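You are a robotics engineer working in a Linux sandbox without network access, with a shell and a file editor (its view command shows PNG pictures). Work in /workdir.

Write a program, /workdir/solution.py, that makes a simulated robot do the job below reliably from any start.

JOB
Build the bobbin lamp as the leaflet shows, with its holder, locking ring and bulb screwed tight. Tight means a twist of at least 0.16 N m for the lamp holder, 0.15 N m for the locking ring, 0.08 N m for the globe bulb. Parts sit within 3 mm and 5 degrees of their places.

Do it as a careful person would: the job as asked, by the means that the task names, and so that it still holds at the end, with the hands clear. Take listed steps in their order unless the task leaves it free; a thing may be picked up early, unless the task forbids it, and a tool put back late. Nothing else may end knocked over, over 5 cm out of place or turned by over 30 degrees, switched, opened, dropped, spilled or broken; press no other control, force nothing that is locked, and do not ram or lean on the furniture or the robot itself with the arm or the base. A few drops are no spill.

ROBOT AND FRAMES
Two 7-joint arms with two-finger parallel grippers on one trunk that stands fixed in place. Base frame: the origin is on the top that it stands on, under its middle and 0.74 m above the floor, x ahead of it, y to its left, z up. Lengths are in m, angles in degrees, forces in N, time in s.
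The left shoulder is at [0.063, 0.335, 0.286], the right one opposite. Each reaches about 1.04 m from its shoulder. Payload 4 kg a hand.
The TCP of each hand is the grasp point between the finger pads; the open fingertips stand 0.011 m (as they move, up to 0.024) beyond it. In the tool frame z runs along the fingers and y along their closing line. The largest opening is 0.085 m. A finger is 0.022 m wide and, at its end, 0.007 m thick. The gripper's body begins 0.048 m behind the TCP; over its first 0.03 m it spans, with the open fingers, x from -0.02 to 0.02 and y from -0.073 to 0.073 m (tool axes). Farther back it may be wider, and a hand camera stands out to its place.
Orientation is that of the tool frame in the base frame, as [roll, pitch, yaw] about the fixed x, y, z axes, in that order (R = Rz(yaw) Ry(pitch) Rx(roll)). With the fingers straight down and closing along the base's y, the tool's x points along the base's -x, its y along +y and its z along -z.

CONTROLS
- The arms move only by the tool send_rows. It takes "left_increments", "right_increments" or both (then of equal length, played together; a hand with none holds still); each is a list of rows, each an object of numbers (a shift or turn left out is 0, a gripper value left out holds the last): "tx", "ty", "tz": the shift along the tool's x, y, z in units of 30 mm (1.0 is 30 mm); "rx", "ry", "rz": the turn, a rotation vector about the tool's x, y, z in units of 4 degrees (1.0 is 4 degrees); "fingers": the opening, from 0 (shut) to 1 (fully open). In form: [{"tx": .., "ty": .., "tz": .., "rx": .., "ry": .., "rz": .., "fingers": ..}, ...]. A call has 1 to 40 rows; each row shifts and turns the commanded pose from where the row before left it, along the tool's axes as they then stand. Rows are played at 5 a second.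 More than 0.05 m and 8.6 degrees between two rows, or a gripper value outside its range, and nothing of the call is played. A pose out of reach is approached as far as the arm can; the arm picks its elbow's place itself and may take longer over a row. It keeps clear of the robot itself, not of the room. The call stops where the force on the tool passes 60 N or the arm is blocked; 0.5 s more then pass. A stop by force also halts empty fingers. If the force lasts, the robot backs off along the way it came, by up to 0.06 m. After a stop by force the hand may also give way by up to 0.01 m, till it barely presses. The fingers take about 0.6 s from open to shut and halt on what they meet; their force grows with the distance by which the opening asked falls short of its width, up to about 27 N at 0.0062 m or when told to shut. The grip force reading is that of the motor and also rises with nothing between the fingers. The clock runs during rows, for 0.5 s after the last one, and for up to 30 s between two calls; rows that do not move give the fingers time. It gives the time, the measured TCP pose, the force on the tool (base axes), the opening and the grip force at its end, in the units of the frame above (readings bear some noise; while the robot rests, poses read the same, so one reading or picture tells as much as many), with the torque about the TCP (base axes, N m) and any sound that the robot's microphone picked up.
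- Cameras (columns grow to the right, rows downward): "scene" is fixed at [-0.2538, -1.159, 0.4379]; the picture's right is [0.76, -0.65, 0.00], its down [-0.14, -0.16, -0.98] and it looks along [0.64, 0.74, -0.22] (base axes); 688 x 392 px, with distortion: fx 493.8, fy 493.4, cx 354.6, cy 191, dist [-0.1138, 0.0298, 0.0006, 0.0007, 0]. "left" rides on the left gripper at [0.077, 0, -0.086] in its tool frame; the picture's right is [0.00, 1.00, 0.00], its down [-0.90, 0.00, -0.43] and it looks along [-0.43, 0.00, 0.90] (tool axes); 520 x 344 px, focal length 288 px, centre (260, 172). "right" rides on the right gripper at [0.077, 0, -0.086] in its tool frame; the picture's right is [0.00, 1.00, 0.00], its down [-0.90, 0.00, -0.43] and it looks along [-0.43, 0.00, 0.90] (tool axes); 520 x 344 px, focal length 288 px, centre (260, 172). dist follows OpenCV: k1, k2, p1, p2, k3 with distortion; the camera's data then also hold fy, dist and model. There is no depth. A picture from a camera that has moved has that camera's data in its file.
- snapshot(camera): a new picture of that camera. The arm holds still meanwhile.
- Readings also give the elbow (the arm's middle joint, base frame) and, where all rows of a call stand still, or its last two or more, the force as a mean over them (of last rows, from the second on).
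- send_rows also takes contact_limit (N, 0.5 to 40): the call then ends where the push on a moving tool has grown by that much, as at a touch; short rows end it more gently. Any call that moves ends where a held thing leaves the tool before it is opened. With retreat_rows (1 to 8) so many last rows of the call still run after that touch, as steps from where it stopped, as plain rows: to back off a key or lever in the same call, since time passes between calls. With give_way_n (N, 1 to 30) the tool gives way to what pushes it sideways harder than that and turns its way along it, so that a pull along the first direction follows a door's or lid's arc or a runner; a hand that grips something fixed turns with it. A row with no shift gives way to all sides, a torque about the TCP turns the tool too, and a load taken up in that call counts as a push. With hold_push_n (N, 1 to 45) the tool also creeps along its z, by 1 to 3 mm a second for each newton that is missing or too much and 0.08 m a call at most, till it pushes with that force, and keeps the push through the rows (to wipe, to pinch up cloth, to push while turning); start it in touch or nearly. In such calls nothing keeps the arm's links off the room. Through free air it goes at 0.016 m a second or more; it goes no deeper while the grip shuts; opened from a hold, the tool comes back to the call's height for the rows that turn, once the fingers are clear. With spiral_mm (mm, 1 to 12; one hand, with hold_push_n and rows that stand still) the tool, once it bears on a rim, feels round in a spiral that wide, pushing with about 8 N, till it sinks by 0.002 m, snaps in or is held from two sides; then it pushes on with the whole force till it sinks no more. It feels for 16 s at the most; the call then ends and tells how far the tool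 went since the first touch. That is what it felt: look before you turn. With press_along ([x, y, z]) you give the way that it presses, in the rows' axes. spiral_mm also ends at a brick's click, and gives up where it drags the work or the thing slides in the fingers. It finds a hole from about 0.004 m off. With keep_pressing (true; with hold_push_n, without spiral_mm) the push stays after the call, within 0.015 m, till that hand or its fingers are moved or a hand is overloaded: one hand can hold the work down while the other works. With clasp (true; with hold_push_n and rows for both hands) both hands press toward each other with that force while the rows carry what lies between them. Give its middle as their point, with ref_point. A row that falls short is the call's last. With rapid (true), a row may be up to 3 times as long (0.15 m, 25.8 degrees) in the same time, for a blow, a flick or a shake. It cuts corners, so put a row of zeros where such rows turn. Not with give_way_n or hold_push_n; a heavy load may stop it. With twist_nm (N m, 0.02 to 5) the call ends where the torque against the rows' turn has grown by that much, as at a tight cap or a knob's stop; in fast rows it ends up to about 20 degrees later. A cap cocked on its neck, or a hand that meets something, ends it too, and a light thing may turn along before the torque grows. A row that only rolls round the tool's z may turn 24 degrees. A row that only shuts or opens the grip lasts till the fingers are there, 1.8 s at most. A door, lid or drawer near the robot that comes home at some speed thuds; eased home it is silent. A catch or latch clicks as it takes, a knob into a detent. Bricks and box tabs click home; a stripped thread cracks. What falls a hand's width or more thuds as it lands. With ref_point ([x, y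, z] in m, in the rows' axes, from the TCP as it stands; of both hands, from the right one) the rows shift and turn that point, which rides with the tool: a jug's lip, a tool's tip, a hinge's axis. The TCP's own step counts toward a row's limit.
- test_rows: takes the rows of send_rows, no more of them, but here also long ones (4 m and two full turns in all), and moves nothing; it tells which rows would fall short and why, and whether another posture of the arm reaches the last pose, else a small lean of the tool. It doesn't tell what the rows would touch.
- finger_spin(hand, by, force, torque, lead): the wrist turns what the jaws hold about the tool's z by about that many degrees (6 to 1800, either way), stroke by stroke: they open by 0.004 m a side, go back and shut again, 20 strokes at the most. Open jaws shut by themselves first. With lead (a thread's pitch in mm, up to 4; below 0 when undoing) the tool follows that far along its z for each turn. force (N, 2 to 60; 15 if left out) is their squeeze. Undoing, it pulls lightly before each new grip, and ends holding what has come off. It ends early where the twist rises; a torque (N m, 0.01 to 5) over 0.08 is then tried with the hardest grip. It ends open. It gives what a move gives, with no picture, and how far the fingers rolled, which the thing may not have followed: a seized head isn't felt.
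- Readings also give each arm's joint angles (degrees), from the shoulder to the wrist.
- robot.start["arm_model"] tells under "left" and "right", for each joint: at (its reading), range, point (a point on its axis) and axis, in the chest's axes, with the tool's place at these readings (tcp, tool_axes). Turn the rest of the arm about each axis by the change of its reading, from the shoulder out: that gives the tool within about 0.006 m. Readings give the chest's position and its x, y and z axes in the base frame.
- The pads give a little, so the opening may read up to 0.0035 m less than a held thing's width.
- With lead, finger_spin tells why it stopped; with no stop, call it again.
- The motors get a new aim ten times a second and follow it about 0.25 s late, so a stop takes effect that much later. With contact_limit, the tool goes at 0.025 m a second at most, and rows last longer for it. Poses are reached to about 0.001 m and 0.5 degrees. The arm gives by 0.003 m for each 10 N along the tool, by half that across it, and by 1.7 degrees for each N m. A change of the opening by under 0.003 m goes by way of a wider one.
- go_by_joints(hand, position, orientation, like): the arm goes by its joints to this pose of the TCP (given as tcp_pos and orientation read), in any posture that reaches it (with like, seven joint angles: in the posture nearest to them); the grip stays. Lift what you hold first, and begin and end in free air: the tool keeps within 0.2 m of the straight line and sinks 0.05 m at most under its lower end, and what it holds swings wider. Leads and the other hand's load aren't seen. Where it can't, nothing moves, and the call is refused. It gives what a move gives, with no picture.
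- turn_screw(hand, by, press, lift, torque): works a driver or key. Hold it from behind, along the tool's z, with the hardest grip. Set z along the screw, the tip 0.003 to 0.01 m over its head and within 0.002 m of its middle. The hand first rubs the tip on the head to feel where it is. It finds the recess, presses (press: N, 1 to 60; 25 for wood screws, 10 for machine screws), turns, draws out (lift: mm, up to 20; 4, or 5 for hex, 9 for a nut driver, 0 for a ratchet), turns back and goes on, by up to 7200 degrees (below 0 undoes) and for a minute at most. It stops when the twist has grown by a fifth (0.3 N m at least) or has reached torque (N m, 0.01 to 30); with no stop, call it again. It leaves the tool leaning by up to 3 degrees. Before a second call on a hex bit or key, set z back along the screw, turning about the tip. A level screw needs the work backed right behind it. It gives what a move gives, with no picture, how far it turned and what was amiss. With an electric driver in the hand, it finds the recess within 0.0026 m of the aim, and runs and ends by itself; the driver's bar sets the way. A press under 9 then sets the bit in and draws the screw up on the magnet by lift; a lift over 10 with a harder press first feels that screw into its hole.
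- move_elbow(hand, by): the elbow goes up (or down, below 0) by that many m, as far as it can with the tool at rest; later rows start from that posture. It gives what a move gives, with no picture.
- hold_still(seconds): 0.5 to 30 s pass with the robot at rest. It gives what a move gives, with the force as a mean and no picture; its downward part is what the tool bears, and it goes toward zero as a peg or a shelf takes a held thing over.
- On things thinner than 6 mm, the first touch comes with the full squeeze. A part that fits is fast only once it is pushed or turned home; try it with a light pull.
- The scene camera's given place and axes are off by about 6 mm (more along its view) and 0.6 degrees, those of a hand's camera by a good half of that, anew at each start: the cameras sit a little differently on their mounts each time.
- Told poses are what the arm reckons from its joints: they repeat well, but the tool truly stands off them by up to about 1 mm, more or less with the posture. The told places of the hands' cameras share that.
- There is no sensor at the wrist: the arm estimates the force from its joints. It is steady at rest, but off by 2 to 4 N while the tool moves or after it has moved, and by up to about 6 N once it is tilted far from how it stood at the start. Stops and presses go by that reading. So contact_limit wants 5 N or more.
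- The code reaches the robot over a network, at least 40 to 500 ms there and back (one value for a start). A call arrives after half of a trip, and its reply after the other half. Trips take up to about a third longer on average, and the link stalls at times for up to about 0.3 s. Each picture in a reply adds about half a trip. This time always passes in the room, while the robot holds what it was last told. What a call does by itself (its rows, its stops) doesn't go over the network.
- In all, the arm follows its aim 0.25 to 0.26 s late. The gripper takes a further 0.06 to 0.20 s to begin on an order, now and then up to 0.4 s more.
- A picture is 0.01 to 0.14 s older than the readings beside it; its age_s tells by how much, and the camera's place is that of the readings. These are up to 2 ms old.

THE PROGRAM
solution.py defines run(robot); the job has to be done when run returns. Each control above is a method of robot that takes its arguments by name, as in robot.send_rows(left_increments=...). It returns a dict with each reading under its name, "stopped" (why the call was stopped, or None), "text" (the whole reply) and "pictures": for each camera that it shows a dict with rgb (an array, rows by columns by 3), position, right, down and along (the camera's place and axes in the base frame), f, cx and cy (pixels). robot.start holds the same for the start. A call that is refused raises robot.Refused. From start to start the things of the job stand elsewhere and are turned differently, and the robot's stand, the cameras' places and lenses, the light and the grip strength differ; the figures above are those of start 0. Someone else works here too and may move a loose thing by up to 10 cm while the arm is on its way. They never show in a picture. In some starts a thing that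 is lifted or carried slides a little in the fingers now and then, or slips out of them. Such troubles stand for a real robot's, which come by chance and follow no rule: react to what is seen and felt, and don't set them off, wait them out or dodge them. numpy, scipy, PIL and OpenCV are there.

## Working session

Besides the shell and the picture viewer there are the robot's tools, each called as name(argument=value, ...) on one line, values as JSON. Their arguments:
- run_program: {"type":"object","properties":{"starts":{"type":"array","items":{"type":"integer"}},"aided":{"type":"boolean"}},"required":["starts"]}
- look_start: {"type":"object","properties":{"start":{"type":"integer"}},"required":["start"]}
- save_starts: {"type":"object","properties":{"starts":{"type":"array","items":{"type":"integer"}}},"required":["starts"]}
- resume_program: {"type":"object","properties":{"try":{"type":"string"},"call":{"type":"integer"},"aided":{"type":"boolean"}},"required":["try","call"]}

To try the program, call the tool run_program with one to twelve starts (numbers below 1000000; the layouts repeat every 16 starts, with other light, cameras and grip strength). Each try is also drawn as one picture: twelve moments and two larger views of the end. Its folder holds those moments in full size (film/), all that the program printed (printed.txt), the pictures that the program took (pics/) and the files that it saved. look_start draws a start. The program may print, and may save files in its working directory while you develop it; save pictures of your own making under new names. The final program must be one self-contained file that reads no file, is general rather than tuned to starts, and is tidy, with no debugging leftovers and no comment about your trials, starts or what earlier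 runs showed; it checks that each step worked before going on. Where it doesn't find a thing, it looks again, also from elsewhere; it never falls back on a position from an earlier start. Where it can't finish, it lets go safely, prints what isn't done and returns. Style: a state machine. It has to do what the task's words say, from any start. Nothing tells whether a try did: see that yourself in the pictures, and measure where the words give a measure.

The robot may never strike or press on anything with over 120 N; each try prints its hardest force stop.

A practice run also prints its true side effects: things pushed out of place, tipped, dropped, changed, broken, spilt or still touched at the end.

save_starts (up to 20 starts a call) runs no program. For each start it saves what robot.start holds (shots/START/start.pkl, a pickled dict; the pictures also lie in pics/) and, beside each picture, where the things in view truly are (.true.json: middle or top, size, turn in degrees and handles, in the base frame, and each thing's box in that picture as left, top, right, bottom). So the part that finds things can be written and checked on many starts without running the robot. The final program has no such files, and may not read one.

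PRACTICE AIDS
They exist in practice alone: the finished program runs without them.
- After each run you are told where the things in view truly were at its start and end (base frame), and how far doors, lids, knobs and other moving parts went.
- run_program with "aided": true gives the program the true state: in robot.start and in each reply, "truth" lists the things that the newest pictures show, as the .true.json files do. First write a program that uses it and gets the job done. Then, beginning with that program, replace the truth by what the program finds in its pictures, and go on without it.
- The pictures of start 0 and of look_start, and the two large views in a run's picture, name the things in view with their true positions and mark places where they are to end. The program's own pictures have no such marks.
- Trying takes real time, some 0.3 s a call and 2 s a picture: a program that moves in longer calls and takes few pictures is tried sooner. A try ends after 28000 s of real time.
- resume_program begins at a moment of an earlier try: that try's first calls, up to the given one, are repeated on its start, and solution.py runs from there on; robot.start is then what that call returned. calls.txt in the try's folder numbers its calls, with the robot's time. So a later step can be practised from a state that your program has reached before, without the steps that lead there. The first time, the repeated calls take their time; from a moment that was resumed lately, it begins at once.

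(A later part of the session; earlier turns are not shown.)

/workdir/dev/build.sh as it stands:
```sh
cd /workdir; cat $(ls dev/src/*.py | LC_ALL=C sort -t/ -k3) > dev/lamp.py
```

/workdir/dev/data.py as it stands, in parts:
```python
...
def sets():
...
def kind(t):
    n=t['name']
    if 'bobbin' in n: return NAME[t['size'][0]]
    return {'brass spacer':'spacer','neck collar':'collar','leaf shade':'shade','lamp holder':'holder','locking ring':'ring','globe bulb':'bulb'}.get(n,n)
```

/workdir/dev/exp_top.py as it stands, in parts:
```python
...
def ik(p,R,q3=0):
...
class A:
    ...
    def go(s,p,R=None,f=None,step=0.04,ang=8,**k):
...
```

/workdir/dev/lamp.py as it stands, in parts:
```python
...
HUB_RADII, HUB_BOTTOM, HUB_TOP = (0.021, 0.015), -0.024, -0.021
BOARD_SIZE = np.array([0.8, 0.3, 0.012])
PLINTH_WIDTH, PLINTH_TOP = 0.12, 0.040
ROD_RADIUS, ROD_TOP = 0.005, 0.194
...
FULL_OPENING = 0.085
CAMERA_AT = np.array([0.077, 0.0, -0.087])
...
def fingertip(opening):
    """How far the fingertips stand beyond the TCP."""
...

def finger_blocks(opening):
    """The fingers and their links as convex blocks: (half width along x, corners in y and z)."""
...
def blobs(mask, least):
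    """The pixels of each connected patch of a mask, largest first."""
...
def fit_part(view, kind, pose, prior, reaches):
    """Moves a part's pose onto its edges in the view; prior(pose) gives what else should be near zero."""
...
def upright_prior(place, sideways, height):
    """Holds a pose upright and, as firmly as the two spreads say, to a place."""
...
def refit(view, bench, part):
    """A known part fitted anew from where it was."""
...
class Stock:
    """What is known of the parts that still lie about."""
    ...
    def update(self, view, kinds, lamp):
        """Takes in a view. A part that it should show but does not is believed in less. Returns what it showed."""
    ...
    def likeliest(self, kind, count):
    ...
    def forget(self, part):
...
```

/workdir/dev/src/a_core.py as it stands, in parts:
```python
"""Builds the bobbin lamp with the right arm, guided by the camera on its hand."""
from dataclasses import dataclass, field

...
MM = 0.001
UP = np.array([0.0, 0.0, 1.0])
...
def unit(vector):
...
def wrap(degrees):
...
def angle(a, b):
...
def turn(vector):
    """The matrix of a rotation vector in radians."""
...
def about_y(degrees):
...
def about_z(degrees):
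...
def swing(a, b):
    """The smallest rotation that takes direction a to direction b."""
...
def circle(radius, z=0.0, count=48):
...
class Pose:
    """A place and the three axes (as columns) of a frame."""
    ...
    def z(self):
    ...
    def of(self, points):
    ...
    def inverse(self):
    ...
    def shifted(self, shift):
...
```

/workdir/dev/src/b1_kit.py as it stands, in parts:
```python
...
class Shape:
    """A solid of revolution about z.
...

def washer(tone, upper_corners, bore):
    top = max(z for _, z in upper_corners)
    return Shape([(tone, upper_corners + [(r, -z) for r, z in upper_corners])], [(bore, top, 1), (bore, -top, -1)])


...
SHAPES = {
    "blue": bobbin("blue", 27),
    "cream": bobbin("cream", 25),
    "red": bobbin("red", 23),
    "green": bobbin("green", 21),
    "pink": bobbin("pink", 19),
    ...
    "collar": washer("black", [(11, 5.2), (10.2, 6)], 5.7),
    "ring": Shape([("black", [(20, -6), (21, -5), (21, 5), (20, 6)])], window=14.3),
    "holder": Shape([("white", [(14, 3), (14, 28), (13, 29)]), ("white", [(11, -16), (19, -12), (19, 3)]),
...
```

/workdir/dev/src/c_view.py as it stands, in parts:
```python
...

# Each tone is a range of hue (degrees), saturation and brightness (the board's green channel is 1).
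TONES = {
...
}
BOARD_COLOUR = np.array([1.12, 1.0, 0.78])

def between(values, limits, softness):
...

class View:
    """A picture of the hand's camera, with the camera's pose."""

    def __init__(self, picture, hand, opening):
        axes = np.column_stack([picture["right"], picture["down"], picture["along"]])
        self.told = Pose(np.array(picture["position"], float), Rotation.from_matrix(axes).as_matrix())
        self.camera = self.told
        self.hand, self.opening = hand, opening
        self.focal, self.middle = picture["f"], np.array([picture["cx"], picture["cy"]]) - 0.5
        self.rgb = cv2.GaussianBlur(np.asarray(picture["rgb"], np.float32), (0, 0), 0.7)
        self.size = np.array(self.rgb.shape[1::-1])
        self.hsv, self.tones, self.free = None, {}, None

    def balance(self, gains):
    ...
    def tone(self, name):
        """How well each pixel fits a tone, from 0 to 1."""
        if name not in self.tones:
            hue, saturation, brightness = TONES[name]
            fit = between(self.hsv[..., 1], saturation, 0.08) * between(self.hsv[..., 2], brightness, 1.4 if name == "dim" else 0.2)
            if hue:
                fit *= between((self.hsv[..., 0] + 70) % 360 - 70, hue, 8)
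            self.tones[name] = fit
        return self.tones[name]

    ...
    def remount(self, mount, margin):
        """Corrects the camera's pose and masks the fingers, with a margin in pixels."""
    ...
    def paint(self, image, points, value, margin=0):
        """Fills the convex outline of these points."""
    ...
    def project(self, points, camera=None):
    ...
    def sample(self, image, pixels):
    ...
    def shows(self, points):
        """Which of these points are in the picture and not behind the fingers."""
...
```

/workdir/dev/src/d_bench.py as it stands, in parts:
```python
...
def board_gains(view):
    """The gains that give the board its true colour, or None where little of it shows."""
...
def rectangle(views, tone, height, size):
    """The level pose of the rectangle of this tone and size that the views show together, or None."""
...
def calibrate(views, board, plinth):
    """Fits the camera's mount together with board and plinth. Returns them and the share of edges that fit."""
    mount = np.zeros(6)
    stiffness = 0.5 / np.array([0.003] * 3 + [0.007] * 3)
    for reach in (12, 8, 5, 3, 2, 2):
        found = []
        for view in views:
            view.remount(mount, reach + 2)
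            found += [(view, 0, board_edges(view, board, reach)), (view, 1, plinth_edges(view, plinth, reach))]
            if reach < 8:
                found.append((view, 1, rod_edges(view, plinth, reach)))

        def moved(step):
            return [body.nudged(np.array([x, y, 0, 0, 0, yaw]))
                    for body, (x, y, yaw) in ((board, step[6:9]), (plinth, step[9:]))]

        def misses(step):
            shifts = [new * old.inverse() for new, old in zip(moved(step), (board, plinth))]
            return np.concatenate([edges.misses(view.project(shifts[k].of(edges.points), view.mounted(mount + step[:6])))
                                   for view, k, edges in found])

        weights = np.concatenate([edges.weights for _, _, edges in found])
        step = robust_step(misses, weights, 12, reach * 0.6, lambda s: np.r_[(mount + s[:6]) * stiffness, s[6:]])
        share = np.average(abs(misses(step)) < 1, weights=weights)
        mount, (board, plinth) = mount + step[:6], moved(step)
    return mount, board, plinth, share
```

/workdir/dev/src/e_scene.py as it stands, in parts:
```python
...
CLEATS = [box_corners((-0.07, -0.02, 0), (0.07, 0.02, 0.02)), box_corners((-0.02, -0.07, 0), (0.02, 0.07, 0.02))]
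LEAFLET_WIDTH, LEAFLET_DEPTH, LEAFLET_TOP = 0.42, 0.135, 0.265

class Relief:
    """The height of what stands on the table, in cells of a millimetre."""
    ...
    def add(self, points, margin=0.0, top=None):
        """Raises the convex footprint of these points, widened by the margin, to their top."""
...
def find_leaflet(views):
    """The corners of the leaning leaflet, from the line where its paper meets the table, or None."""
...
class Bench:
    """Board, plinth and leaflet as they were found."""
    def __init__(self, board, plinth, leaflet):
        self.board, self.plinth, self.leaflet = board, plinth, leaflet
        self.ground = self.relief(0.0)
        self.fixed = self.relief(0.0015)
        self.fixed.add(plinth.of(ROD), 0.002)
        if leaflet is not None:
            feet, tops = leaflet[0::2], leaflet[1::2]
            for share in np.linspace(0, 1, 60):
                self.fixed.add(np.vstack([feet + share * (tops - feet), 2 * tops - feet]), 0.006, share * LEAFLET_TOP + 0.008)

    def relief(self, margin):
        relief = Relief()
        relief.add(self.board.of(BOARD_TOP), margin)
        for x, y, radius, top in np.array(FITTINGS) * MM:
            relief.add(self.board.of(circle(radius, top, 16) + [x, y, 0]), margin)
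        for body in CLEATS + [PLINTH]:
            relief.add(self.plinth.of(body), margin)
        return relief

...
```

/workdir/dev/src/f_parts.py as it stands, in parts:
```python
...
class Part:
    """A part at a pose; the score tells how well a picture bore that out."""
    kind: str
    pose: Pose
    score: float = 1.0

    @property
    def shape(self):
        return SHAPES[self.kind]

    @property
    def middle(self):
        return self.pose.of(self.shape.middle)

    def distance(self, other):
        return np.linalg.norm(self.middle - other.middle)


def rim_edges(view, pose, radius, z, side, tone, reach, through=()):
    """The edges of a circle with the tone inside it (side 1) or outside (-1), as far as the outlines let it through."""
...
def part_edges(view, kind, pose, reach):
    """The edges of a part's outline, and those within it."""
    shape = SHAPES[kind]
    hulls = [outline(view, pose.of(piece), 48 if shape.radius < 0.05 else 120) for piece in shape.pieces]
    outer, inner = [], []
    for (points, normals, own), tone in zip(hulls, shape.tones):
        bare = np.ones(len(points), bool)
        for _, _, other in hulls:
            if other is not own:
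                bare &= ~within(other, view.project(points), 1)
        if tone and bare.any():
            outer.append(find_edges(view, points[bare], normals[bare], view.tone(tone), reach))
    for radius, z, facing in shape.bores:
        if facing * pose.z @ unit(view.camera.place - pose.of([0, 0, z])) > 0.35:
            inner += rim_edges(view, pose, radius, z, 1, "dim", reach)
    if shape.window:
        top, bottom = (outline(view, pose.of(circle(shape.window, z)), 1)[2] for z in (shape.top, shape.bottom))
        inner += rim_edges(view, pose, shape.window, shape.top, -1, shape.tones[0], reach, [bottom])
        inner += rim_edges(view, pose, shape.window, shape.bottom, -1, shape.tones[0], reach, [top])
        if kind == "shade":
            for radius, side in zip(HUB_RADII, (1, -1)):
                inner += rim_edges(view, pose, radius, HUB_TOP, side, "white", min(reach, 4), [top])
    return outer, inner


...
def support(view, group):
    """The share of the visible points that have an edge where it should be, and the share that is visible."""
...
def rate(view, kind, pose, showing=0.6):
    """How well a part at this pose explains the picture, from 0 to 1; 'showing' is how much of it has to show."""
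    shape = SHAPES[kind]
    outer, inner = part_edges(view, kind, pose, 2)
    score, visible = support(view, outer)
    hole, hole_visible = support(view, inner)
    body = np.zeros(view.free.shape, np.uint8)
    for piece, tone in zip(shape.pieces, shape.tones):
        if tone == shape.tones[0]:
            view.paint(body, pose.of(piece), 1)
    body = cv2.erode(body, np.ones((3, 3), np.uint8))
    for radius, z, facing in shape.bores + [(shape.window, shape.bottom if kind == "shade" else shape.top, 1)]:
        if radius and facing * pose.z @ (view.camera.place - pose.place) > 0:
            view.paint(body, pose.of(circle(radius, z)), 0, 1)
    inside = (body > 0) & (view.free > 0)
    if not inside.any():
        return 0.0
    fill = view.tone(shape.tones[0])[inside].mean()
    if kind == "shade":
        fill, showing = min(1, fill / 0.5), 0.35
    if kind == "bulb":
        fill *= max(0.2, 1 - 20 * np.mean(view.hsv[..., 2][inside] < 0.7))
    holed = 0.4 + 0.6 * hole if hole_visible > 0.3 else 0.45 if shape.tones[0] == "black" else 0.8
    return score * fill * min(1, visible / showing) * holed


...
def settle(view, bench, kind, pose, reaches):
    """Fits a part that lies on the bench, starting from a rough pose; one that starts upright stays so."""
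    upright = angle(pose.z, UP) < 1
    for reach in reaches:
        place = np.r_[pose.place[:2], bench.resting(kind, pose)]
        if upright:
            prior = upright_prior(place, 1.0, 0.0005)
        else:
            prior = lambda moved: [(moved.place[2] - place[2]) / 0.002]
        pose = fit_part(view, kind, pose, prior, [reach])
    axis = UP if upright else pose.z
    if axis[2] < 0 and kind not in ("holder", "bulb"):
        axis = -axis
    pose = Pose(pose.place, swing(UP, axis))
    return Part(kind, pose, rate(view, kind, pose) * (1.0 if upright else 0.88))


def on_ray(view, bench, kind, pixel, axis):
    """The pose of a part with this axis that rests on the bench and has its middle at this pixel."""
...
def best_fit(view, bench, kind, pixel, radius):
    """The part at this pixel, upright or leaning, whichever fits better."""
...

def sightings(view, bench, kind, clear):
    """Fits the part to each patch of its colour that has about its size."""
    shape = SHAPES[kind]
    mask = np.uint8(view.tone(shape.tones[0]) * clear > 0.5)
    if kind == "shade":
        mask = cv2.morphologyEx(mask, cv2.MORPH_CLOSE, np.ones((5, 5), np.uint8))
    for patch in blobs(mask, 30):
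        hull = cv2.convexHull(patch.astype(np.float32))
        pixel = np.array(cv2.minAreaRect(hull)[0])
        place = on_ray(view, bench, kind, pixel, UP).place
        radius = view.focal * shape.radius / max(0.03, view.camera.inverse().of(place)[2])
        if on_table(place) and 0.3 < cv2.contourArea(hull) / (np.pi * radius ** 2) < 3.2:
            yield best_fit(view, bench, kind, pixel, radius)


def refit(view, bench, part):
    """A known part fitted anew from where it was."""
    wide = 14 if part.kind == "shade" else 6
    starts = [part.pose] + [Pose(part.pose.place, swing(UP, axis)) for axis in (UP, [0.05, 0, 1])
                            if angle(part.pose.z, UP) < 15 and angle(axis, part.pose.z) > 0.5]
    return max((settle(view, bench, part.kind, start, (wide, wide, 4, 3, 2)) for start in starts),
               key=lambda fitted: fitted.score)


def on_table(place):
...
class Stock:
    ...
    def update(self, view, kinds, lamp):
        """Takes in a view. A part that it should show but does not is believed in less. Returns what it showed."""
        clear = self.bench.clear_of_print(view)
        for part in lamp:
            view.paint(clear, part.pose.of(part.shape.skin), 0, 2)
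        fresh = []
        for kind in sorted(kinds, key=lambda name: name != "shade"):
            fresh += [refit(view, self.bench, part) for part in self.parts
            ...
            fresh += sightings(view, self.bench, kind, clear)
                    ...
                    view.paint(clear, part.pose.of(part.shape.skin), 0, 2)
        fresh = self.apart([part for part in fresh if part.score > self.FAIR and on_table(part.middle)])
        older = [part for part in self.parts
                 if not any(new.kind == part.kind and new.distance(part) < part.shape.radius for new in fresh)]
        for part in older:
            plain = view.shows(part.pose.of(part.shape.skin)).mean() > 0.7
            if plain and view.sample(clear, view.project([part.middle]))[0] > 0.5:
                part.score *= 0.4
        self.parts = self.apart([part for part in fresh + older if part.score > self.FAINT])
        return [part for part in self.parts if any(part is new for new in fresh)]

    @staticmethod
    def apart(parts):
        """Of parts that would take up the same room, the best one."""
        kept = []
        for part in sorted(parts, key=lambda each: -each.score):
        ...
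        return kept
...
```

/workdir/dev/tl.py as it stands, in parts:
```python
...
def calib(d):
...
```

View /workdir/pics/a.png

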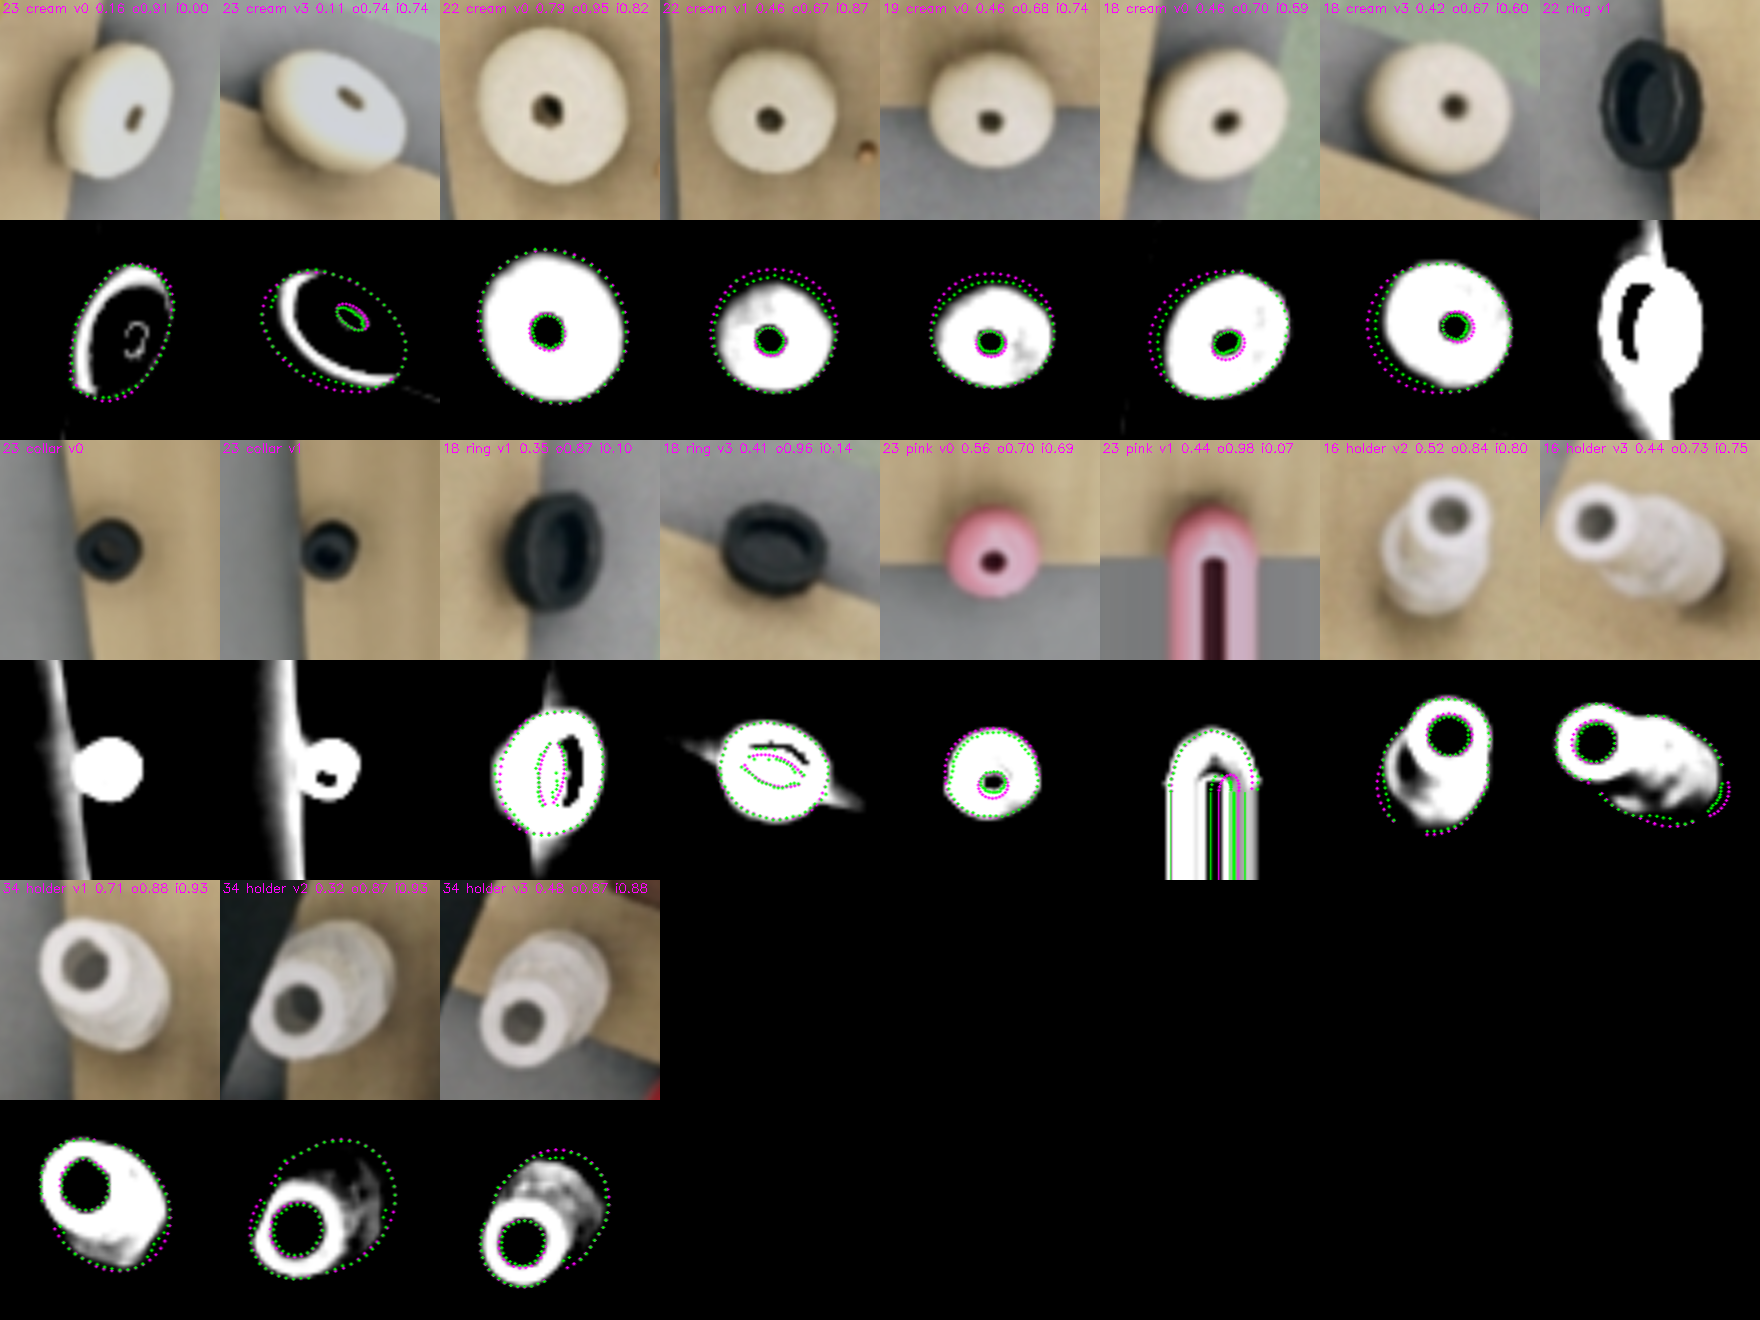

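```bash
cd /workdir; python - <<'E'
p='dev/src/c_view.py';s=open(p).read()
a=s.index('# Each tone is');b=s.index('BOARD_COLOUR =')
s=s[:a]+'''# Each tone is a range of hue (degrees), of saturation and of brightness (the board's green channel is 1),
# and the width over which it fades out with brightness.
TONES = {
    "blue": ((190, 245), (0.22, 2), (0.1, 9), 0.2),
    "red": ((-20, 8), (0.42, 2), (0.25, 9), 0.2),
    "green": ((110, 160), (0.24, 2), (0.1, 9), 0.2),
    "pink": ((-45, 5), (0.11, 0.48), (0.55, 9), 0.2),
    "cream": (None, (-1, 0.21), (1.08, 9), 0.3),
    "brass": ((33, 65), (0.53, 2), (0.3, 9), 0.2),
    "orange": ((22, 43), (0.53, 2), (0.3, 9), 0.2),
    "white": (None, (-1, 0.15), (1.08, 9), 0.3),
    "black": (None, (-1, 2), (-9, 0.62), 0.45),
    "dim": (None, (-1, 2), (-9, 0.7), 1.4),
    "walnut": ((0, 28), (0.2, 0.62), (-1, 0.88), 0.2),
    "beech": ((30, 56), (0.18, 0.5), (0.65, 9), 0.2),
}
'''+s[b:]
s=s.replace('''            hue, saturation, brightness = TONES[name]
            fit = between(self.hsv[..., 1], saturation, 0.08) * between(self.hsv[..., 2], brightness, 1.4 if name == "dim" else 0.2)
''','''            hue, saturation, brightness, fade = TONES[name]
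            fit = between(self.hsv[..., 1], saturation, 0.08) * between(self.hsv[..., 2], brightness, fade)
            if name == "black":
                fit *= between(self.hsv[..., 1] * self.hsv[..., 2], (-1, 0.15), 0.06)
''')
open(p,'w').write(s)
p='dev/src/b1_kit.py';s=open(p).read()
s=s.replace('''def washer(tone, upper_corners, bore):
    top = max(z for _, z in upper_corners)
    return Shape([(tone, upper_corners + [(r, -z) for r, z in upper_corners])], [(bore, top, 1), (bore, -top, -1)])
''','''def washer(tone, upper_corners, bore, window=0):
    top = max(z for _, z in upper_corners)
    corners = upper_corners + [(r, -z) for r, z in upper_corners]
    return Shape([(tone, corners)], [(bore, top, 1), (bore, -top, -1)], window)
''')
s=s.replace('''Shape([("black", [(20, -6), (21, -5), (21, 5), (20, 6)])], window=14.3),''','''washer("black", [(21, 5), (20, 6)], 14.6, window=14.3),''')
open(p,'w').write(s)
p='dev/src/e_scene.py';s=open(p).read()
s=s.replace('''        self.ground = self.relief(0.0)
''','''        self.ground = self.relief(0.0, pegs=False)
''').replace('''    def relief(self, margin):''','''    def relief(self, margin, pegs=True):''').replace('''            relief.add(self.board.of(circle(radius, top, 16) + [x, y, 0]), margin)
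''','''            if pegs or radius > 0.005:
                relief.add(self.board.of(circle(radius, top, 16) + [x, y, 0]), margin)
''')
open(p,'w').write(s)
p='dev/src/f_parts.py';s=open(p).read()
s=s.replace('''    """A part at a pose; the score tells how well a picture bore that out."""
    kind: str
    pose: Pose
    score: float = 1.0
''','''    """A part at a pose; the score tells how well a picture, taken from that range, bore this out."""
    kind: str
    pose: Pose
    score: float = 1.0
    range: float = 1.0
''')
s=s.replace('''        inner += rim_edges(view, pose, shape.window, shape.top, -1, shape.tones[0], reach, [bottom])
        inner += rim_edges(view, pose, shape.window, shape.bottom, -1, shape.tones[0], reach, [top])
''','''        for z, other in ((shape.top, bottom), (shape.bottom, top)):
            inner += rim_edges(view, pose, shape.window, z, -1, shape.tones[0], reach, [other])
''')
s=s.replace('''    hole, hole_visible = support(view, inner)
''','''    holes = [support(view, [edges])[0] for edges in inner if view.shows(edges.points).sum() > 8]
''')
s=s.replace('''    for radius, z, facing in shape.bores + [(shape.window, shape.bottom if kind == "shade" else shape.top, 1)]:
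        if radius and facing * pose.z @ (view.camera.place - pose.place) > 0:
''','''    for radius, z, facing in shape.bores or [(shape.window, shape.bottom, 1)]:
        if radius and facing * pose.z @ (view.camera.place - pose.place) > 0:
''')
s=s.replace('''    fill = view.tone(shape.tones[0])[inside].mean()
    if kind == "shade":
        fill, showing = min(1, fill / 0.5), 0.35
''','''    fill = min(1, view.tone(shape.tones[0])[inside].mean() / (0.5 if kind in ("shade", "holder") else 0.85))
    if kind == "shade":
        showing = 0.35
''')
s=s.replace('''    holed = 0.4 + 0.6 * hole if hole_visible > 0.3 else 0.45 if shape.tones[0] == "black" else 0.8
''','''    holed = 0.35 + 0.65 * max(holes) if holes else 0.4 if shape.tones[0] == "black" else 0.8 if kind == "bulb" else 0.7
''')
s=s.replace('''    return Part(kind, pose, rate(view, kind, pose) * (1.0 if upright else 0.88))''','''    score = rate(view, kind, pose) * (1.0 if upright else 0.88)
    return Part(kind, pose, score, np.linalg.norm(pose.place - view.camera.place))''')
a=s.index('def sightings');b=s.index('def refit')
s=s[:a]+'''def sightings(view, bench, kind, clear):
    """Fits the part to each patch of its colour that has about its size."""
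    shape = SHAPES[kind]
    tried = []
    for level in (0.5, 0.9):
        mask = np.uint8(view.tone(shape.tones[0]) * clear > level)
        if kind == "shade":
            mask = cv2.morphologyEx(mask, cv2.MORPH_CLOSE, np.ones((5, 5), np.uint8))
        for patch in blobs(mask, 30):
            hull = cv2.convexHull(patch.astype(np.float32))
            pixel = np.array(cv2.minAreaRect(hull)[0])
            place = on_ray(view, bench, kind, pixel, UP).place
            radius = view.focal * shape.radius / max(0.03, view.camera.inverse().of(place)[2])
            new = all(np.linalg.norm(pixel - other) > 0.25 * radius for other in tried)
            if new and on_table(place) and 0.3 < cv2.contourArea(hull) / (np.pi * radius ** 2) < 3.2:
                tried.append(pixel)
                yield best_fit(view, bench, kind, pixel, radius)


'''+s[b:]
a=s.index('        fresh = self.apart([part for part in fresh if');b=s.index('    @staticmethod')
s=s[:a]+'''        fresh = self.apart([part for part in fresh if part.score > self.FAIR and on_table(part.middle)])
        kept = list(fresh)
        for part in self.parts:
            again = [new for new in fresh if new.kind == part.kind and new.distance(part) < part.shape.radius]
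            if not again:
                plain = view.shows(part.pose.of(part.shape.skin)).mean() > 0.7
                hidden = view.sample(clear, view.project([part.middle]))[0] < 0.5 and part.kind != "shade"
                kept.append(replace(part, score=part.score * (0.4 if plain and not hidden else 1)))
            elif again[0].score / again[0].range < 0.75 * part.score / part.range and again[0].range > 0.3:
                kept = [part if each is again[0] else each for each in kept]
        self.parts = self.apart([part for part in kept if part.score > self.FAINT])
        return [part for part in self.parts if any(new.kind == part.kind and new.distance(part) < part.shape.radius for new in fresh)]

'''+s[b:]
open(p,'w').write(s)
p='dev/src/a_core.py';s=open(p).read()
s=s.replace("import dataclass, field","import dataclass, field, replace")
open(p,'w').write(s)
E
sh dev/build.sh; python dev/t4.py
```

```text
017_start16 t 4.9 blu 0.77(-1,-2,1|39/35) cre 0.73(-2,0,-0) red 0.81(-2,-1,-0) gre 0.76(-0,-1,-0) pin 0.60(3,-3,10|85/53) spa 0.88(-1,-1,-0) spa 0.86(-1,-1,-0) spa 0.81(-1,-1,0) spa 0.72(-1,-1,-0) col 0.75(-1,-2,-0) rin 0.61(-1,-1,-0) hol 0.74(-0,-1,-0) bul 0.78(-0,-0,-0) sha 0.59(-4,-2,2|0/5)
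017_start17 t 4.1 blu 0.91(-2,-2,-0) cre 0.76(-1,-1,-0) red 0.76(0,-2,-1|34/33) gre 0.76(-1,-2,-1|40/39) pin 0.88(-1,-1,-0) spa 0.89(-1,-1,-0) spa 0.88(-1,-1,-0) spa 0.85(-1,-1,0) spa 0.71(-1,-1,-0) col 0.95(-2,-2,-0) rin 0.91(-1,-1,-0) hol 0.80(0,-2,-0) bul 0.79(-0,-1,-0) sha 0.82(-1,-1,1)
017_start18 t 5.1 blu 0.81(-1,-1,-0) cre 0.51(-2,-2,-0) BAD:cream 0.32@0.78,-0.38|0 red 0.76(-0,-2,-0|32/27) gre 0.87(-1,-1,-0) pin 0.56(-2,-2,-0) spa 0.89(-0,-1,-0) spa 0.87(-1,-1,-0) spa 0.79(-1,-1,-0) spa 0.71(-1,-1,-0) col 0.60(-1,-1,-0) BAD:collar 0.12@0.61,-0.02|42 rin 0.54(-1,-2,-2|30/31) hol 0.82(-0,-0,-0) bul 0.78(1,-2,-1) sha 0.67(0,-1,1)
017_start19 t 4.4 blu 0.95(1,-0,-0) cre 0.60(-0,-0,-0) red 0.89(1,-1,-0) gre 0.90(1,-1,-0) pin 0.80(1,0,0) spa 0.93(1,-1,0) spa 0.86(1,-0,-0) spa 0.83(1,-0,-0) spa 0.70(1,-1,-0) col 0.68(1,-0,-0) rin 0.94(2,-1,-0) hol 0.75(1,-1,-0) bul 0.78(1,0,-0) sha 0.73(2,-1,1)
017_start22 t 3.6 blu 0.94(1,-1,-0) cre 0.87(1,-1,-0) red 0.95(1,-1,-0) gre 0.94(1,-1,-0) pin 0.79(1,-1,-0) spa 0.89(1,-1,-0) spa 0.86(1,-1,-0) spa 0.84(1,-1,0) spa 0.57(1,-1,0) col 0.88(1,-1,-0) rin 0.45(1,-1,1|26/33) hol 0.74(1,-2,-0) bul 0.78(1,-2,-0) sha 0.69(1,-1,1)
017_start23 t 4.3 blu 0.75(0,0,-1|33/31) cre 0.50(-1,-1,-1|32/33) red 0.74(0,-0,-0|38/36) gre 0.93(-0,1,-0) pin 0.57(-1,-0,-0) spa 0.89(0,0,0) spa 0.82(1,0,-0) spa 0.82(1,0,-0) spa 0.75(1,0,-0) col 0.64(0,1,-0) rin 0.67(1,1,0) hol 0.81(0,1,-0) bul 0.78(1,1,-0) sha 0.64(1,1,1)
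017_start25 t 3.7 blu 0.95(-2,0,-0) cre 0.77(-2,2,-0|30/31) red 0.98(-1,1,-0) gre 0.96(-2,1,-0) pin 0.59(-1,1,-0) spa 0.89(-1,1,0) spa 0.69(-2,1,-0) spa 0.66(-1,1,-0) spa 0.36(-1,0,-0) col 0.96(-0,1,0) rin 0.96(-0,2,-0) hol 0.85(-1,1,-0) bul 0.79(-1,2,-0) sha 0.64(-0,3,-1|8/8)
017_start29 t 3.8 blu 0.77(-3,0,-2|31/30) cre 0.58(-2,1,-0) red 0.73(-1,-0,-1|36/33) gre 0.82(-1,1,-0) pin 0.62(-3,1,-0) spa 0.86(-0,0,-0) spa 0.83(-1,0,-0) spa 0.83(-1,0,-0) spa 0.71(-1,0,-0) col 0.81(-0,0,-0) rin 0.94(-1,1,-0) hol 0.74(-1,3,-0|104/102) bul 0.79(-1,0,-0) sha 0.63(-1,1,1)
018_start34 t 4.2 blu 0.86(0,1,0) cre 0.56(-1,1,-0) red 0.75(1,2,-0|30/27) gre 0.94(1,1,-0) pin 0.62(0,0,-0) spa 0.91(1,1,0) spa 0.83(1,1,-0) spa 0.75(1,1,-0) spa 0.69(1,1,-0) col 0.89(1,1,-0) rin 0.64(0,1,-2|30/31) hol 0.81(1,1,-0) bul 0.75(1,0,-0) sha 0.76(2,1,1)
```

```bash
cd /workdir; cat > dev/src/g_arm.py <<'E'


# ---------------------------------------------------------------- the arm

SHOULDER = np.array([0.06, -0.33, 0.2858])
UPPER_ARM, FOREARM, WRIST_TO_TCP = 0.4207, 0.3143, 0.3095
DOWN = np.diag([-1.0, 1.0, -1.0])


def facing(heading, tilt=0.0):
    """The axes of a hand that points down with its camera looking along the heading, its fingers tilted that way."""
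    return about_z(heading) @ about_y(-tilt) @ DOWN


def posture(pose):
    """The right arm's joint angles for a pose, with the elbow at its highest, and the places of elbow and wrist."""
    wrist = pose.place - WRIST_TO_TCP * pose.z
    reach = wrist - SHOULDER
    bend = np.arccos(np.clip((reach @ reach - UPPER_ARM ** 2 - FOREARM ** 2) / (2 * UPPER_ARM * FOREARM), -1, 1))
    yaw = np.degrees(np.arctan2(reach[1], reach[0]))
    pitch = angle(reach, UP) - np.degrees(np.arctan2(FOREARM * np.sin(bend), UPPER_ARM + FOREARM * np.cos(bend)))
    upper_arm = about_z(yaw) @ about_y(pitch)
    rest = (upper_arm @ turn([0, bend, 0])).T @ pose.axes
    hand = [-np.arctan2(rest[1, 2], rest[0, 2]), np.arccos(np.clip(rest[2, 2], -1, 1)), np.arctan2(rest[2, 1], rest[2, 0])]
    return np.r_[yaw, pitch, 0, np.degrees([bend] + hand)], SHOULDER + UPPER_ARM * upper_arm[:, 2], wrist


def strain(pose):
    """How awkward a pose is for the right arm; infinite where it is out of reach."""
    _, _, _, bend, twist, flex, roll = posture(pose)[0]
    if not (14 < bend < 141 and 15 < flex < 112 and abs(twist) < 100 and abs(roll) < 150):
        return np.inf
    return (roll / 110) ** 2 + (twist / 70) ** 2 + (max(0, 28 - bend, bend - 132) + max(0, 30 - flex, flex - 102)) / 12


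class Slipped(Exception):
    """The held part has left the fingers."""


class Stuck(Exception):
    """A step cannot be done."""


class Arm:
    """One arm. It keeps track of its aim, the commanded pose on which the rows act."""

    def __init__(self, robot, side):
        self.robot, self.side = robot, side
        self.holding = False
        self.read(robot.start)
        self.aim = self.pose
        self.mount = self.pose.inverse() * told_pose(robot.start["pictures"][side])

    def read(self, reply):
        axes = Rotation.from_euler("xyz", reply[self.side + "_orientation"], degrees=True).as_matrix()
        self.pose = Pose(np.array(reply[self.side + "_tcp_pos"], float), axes)
        self.opening = reply[self.side + "_gripper_width"]
        self.joints = reply[self.side + "_joint angles"]
        self.stopped, self.text = reply.get("stopped"), reply.get("text", "")

    def look(self):
        picture = self.robot.snapshot(camera=self.side)["pictures"][self.side]
        return View(picture, told_pose(picture) * self.mount.inverse(), self.opening)

    def send(self, rows, aim, **options):
        """Plays rows that end at this aim. Tells whether they were played out."""
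        self.read(self.robot.send_rows(**{self.side + "_increments": rows}, **options))
        done = not self.stopped and "out of reach" not in self.text
        self.aim = aim if done else self.pose
        if self.holding and ("left the tool" in self.text or self.opening < 0.0015):
            self.holding = False
            raise Slipped
        return done

    def follow(self, poses, step=0.035, opening=None, **options):
        """Goes through these poses along straight lines. Tells whether it got to the last one."""
        rows, aims = [], [self.aim]
        for goal in poses:
            start = aims[-1]
            shift, swivel = goal.place - start.place, Rotation.from_matrix(start.axes.T @ goal.axes).as_rotvec()
            count = int(max(np.linalg.norm(shift) / step, np.degrees(np.linalg.norm(swivel)) / 7)) + 1
            for share in np.arange(1, count + 1) / count:
                numbers = np.r_[shift @ aims[-1].axes / 0.03, np.degrees(swivel) / 4] / count
                rows.append(dict(zip(("tx", "ty", "tz", "rx", "ry", "rz"), numbers.tolist())))
                aims.append(Pose(start.place + share * shift, start.axes @ turn(share * swivel)))
        if opening is not None:
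            rows[0]["fingers"] = min(1.0, float(opening) / FULL_OPENING)
        return all(self.send(rows[k:k + 40], aims[min(k + 40, len(rows))], **options) for k in range(0, len(rows), 40))

    def open(self, opening):
        self.holding = False
        self.send([{"fingers": min(1.0, float(opening) / FULL_OPENING)}], self.aim)

    def shut(self):
        self.send([{"fingers": 0.0}], self.aim)

    def go_by_joints(self, pose):
        """Goes to a pose in free air with the elbow up. Tells whether it could."""
        try:
            self.read(self.robot.go_by_joints(
                hand=self.side, position=pose.place.tolist(), like=posture(pose)[0].tolist(),
                orientation=Rotation.from_matrix(pose.axes).as_euler("xyz", degrees=True).tolist()))
        except self.robot.Refused:
            return False
        self.aim = self.pose if self.stopped else pose
        return not self.stopped

    def raise_elbow(self):
        if abs(self.joints[2]) > 15:
            try:
                self.read(self.robot.move_elbow(hand=self.side, by=0.15))
            except self.robot.Refused:
                return
            self.aim = self.pose

    def feel_in(self, force):
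        """Pushes down and feels round for the hole."""
        self.send([{"tz": 0.0}] * 3, self.aim, hold_push_n=force, spiral_mm=4, press_along=(-UP @ self.aim.axes).tolist())
        self.aim = self.pose

    def spin(self, degrees, force, torque, pitch):
        """Turns what is between the fingers. Tells how far they rolled and whether the torque was reached."""
        self.holding = False
        self.read(self.robot.finger_spin(hand=self.side, by=float(degrees), force=force, torque=torque, lead=pitch))
        self.aim = self.pose
        rolled = re.search(r"rolled: *(-?[\d.]+)", self.text)
        return abs(float(rolled.group(1))) if rolled else 0.0, "rose to the torque" in self.text
E
cat > dev/src/h_plan.py <<'E'


# ---------------------------------------------------------------- keeping clear

def box_points(low, high, spacing):
    """Points all over the faces of a box."""
    grid = np.stack(np.meshgrid(*[np.linspace(a, b, int((b - a) / spacing) + 2) for a, b in zip(low, high)]), -1).reshape(-1, 3)
    return grid[np.any(np.isclose(grid, low) | np.isclose(grid, high), axis=1)]


HAND_BODY = np.vstack([box_points((-0.02, -0.04, -0.078), (0.02, 0.04, -0.047), 0.007),
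                       box_points((0.04, -0.025, -0.125), (0.11, 0.025, -0.075), 0.008),
                       box_points((0.0, -0.05, -0.2), (0.085, 0.05, -0.15), 0.012)]
                      + [circle(radius, -0.078, 32) for radius in (0.027, 0.036)]
                      + [circle(0.047, z, 32) for z in np.arange(-0.078, -0.36, -0.01)])
FOREARM_GIRTH = np.array([[0, y, z] for y, z in ((-1, 0), (-0.7, -0.7), (0, -1), (0.7, -0.7), (1, 0))]) * 0.05


@lru_cache(maxsize=None)
def hand_points(millimetres):
    """Points all over the hand at an opening, in the tool's frame."""
    points = [HAND_BODY]
    for half, corners in finger_blocks(millimetres * MM):
        spacing = half / 2.5
        rim = np.vstack([np.linspace(a, b, int(np.linalg.norm(b - a) / spacing) + 1, endpoint=False)
                         for a, b in zip(corners, np.roll(corners, -1, axis=0))])
        points += [np.column_stack([np.full(len(rim), x), rim]) for x in np.linspace(-half, half, 6)]
    return np.vstack(points)


def arm_points(pose, opening, load=None):
    """Points all over the forearm, the hand and the part that it holds, in the base frame."""
    joints, elbow, wrist = posture(pose)
    forearm = np.linspace(1.15 * elbow - 0.15 * wrist, wrist, 40)[:, None] + FOREARM_GIRTH @ about_z(joints[0]).T
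    points = [forearm.reshape(-1, 3), pose.of(hand_points(round(opening / MM)))]
    if load:
        points += [(pose * load.pose).of(load.shape.skin * [share, share, 1]) for share in (1, 0.7, 0.4)]
    return np.vstack(points)


class Space:
    """Bench, loose parts and lamp, all widened by a margin. The room under the lamp's shade counts as free."""

    def __init__(self, bench, loose, lamp, margin):
        self.floor, self.canopy, self.eaves = Relief(bench.obstacles(margin).heights), Relief(), np.inf
        for part in loose + [part for part in lamp if part.kind != "shade"]:
            for piece in part.shape.pieces:
                self.floor.add(part.pose.of(piece), margin)
        for shade in (part for part in lamp if part.kind == "shade"):
            rim = shade.pose.of(circle(shade.shape.radius, shade.shape.top))
            self.canopy.add(shade.pose.of(circle(shade.shape.radius, HUB_TOP)))
            for stretch in zip(rim, np.roll(rim, 1, axis=0)):
                self.canopy.add(np.array(stretch), margin + 0.007)
            self.eaves = shade.pose.place[2] + shade.shape.bottom - margin - 0.007

    def gap(self, points, open_sky=False):
        """How far these points are above what is under them; with open_sky, the shade reaches down to the table."""
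        roofed = open_sky | (points[:, 2] > self.eaves)
        return np.min(points[:, 2] - np.maximum(self.floor.at(points), self.canopy.at(points) * roofed))


class Room:
    """The space as it is now, with the margins for close work, for comfort and for travel."""

    def __init__(self, bench, loose, lamp):
        self.tight, self.roomy, self.wide = (Space(bench, loose, lamp, margin) for margin in (0.0015, 0.006, 0.02))

    def admits(self, pose, opening, load=None):
        """Whether the hand can stand here, and get here from straight above."""
        return strain(pose) < np.inf and self.roomy.gap(arm_points(pose, opening, load), open_sky=True) > 0.005


def azimuth(place):
    return np.degrees(np.arctan2(place[1] - SHOULDER[1], place[0] - SHOULDER[0]))


def bearing(pose):
    """A pose as six numbers that blend well: its place, its lean, and its heading as seen from the shoulder."""
    lean = swing(-UP, pose.z)
    across = lean.T @ pose.axes[:, 1]
    heading = np.degrees(np.arctan2(-across[0], across[1]))
    return np.r_[pose.place, Rotation.from_matrix(lean).as_rotvec()[:2], wrap(heading - azimuth(pose.place) - 180)]


def reachable(numbers):
    """The pose for these six numbers, leant away from the shoulder or toward it as far as the arm needs."""
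    place, outward = numbers[:3], about_z(azimuth(numbers))
    axes = turn(np.r_[numbers[3:5], 0]) @ facing(numbers[5] + azimuth(place) + 180)
    for lean in sorted(range(-50, 51, 2), key=abs):
        pose = Pose(place.copy(), outward @ about_y(lean) @ outward.T @ axes)
        if strain(pose) < np.inf:
            return pose
    return Pose(place.copy(), axes)


def arch(heights):
    """The lowest curve without a dip that passes over these heights."""
    heights = heights.copy()
    for first in range(len(heights) - 2):
        slopes = (heights[first + 1:] - heights[first]) / np.arange(1, len(heights) - first)
        heights[first + 1] = heights[first] + slopes.max()
    return heights


def route(start, goal, room, opening, load):
    """Poses that take the hand and its load up, over everything in the way, and down to the goal."""
    ends = bearing(start), bearing(goal)
    change = ends[1] - ends[0]
    count = int(max(np.linalg.norm(change[:3]) / 0.025, np.degrees(np.linalg.norm(change[3:5])) / 5, abs(change[5]) / 5)) + 2
    stations = np.linspace(*ends, count)
    for _ in range(4):
        lifts = [max(0, 0.022 - room.wide.gap(arm_points(reachable(station), opening, load), open_sky=True))
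                 for station in stations]
        stations[:, 2] = arch(np.minimum(stations[:, 2] + lifts, 0.45))
    return [reachable(station) for station in stations] + [goal]


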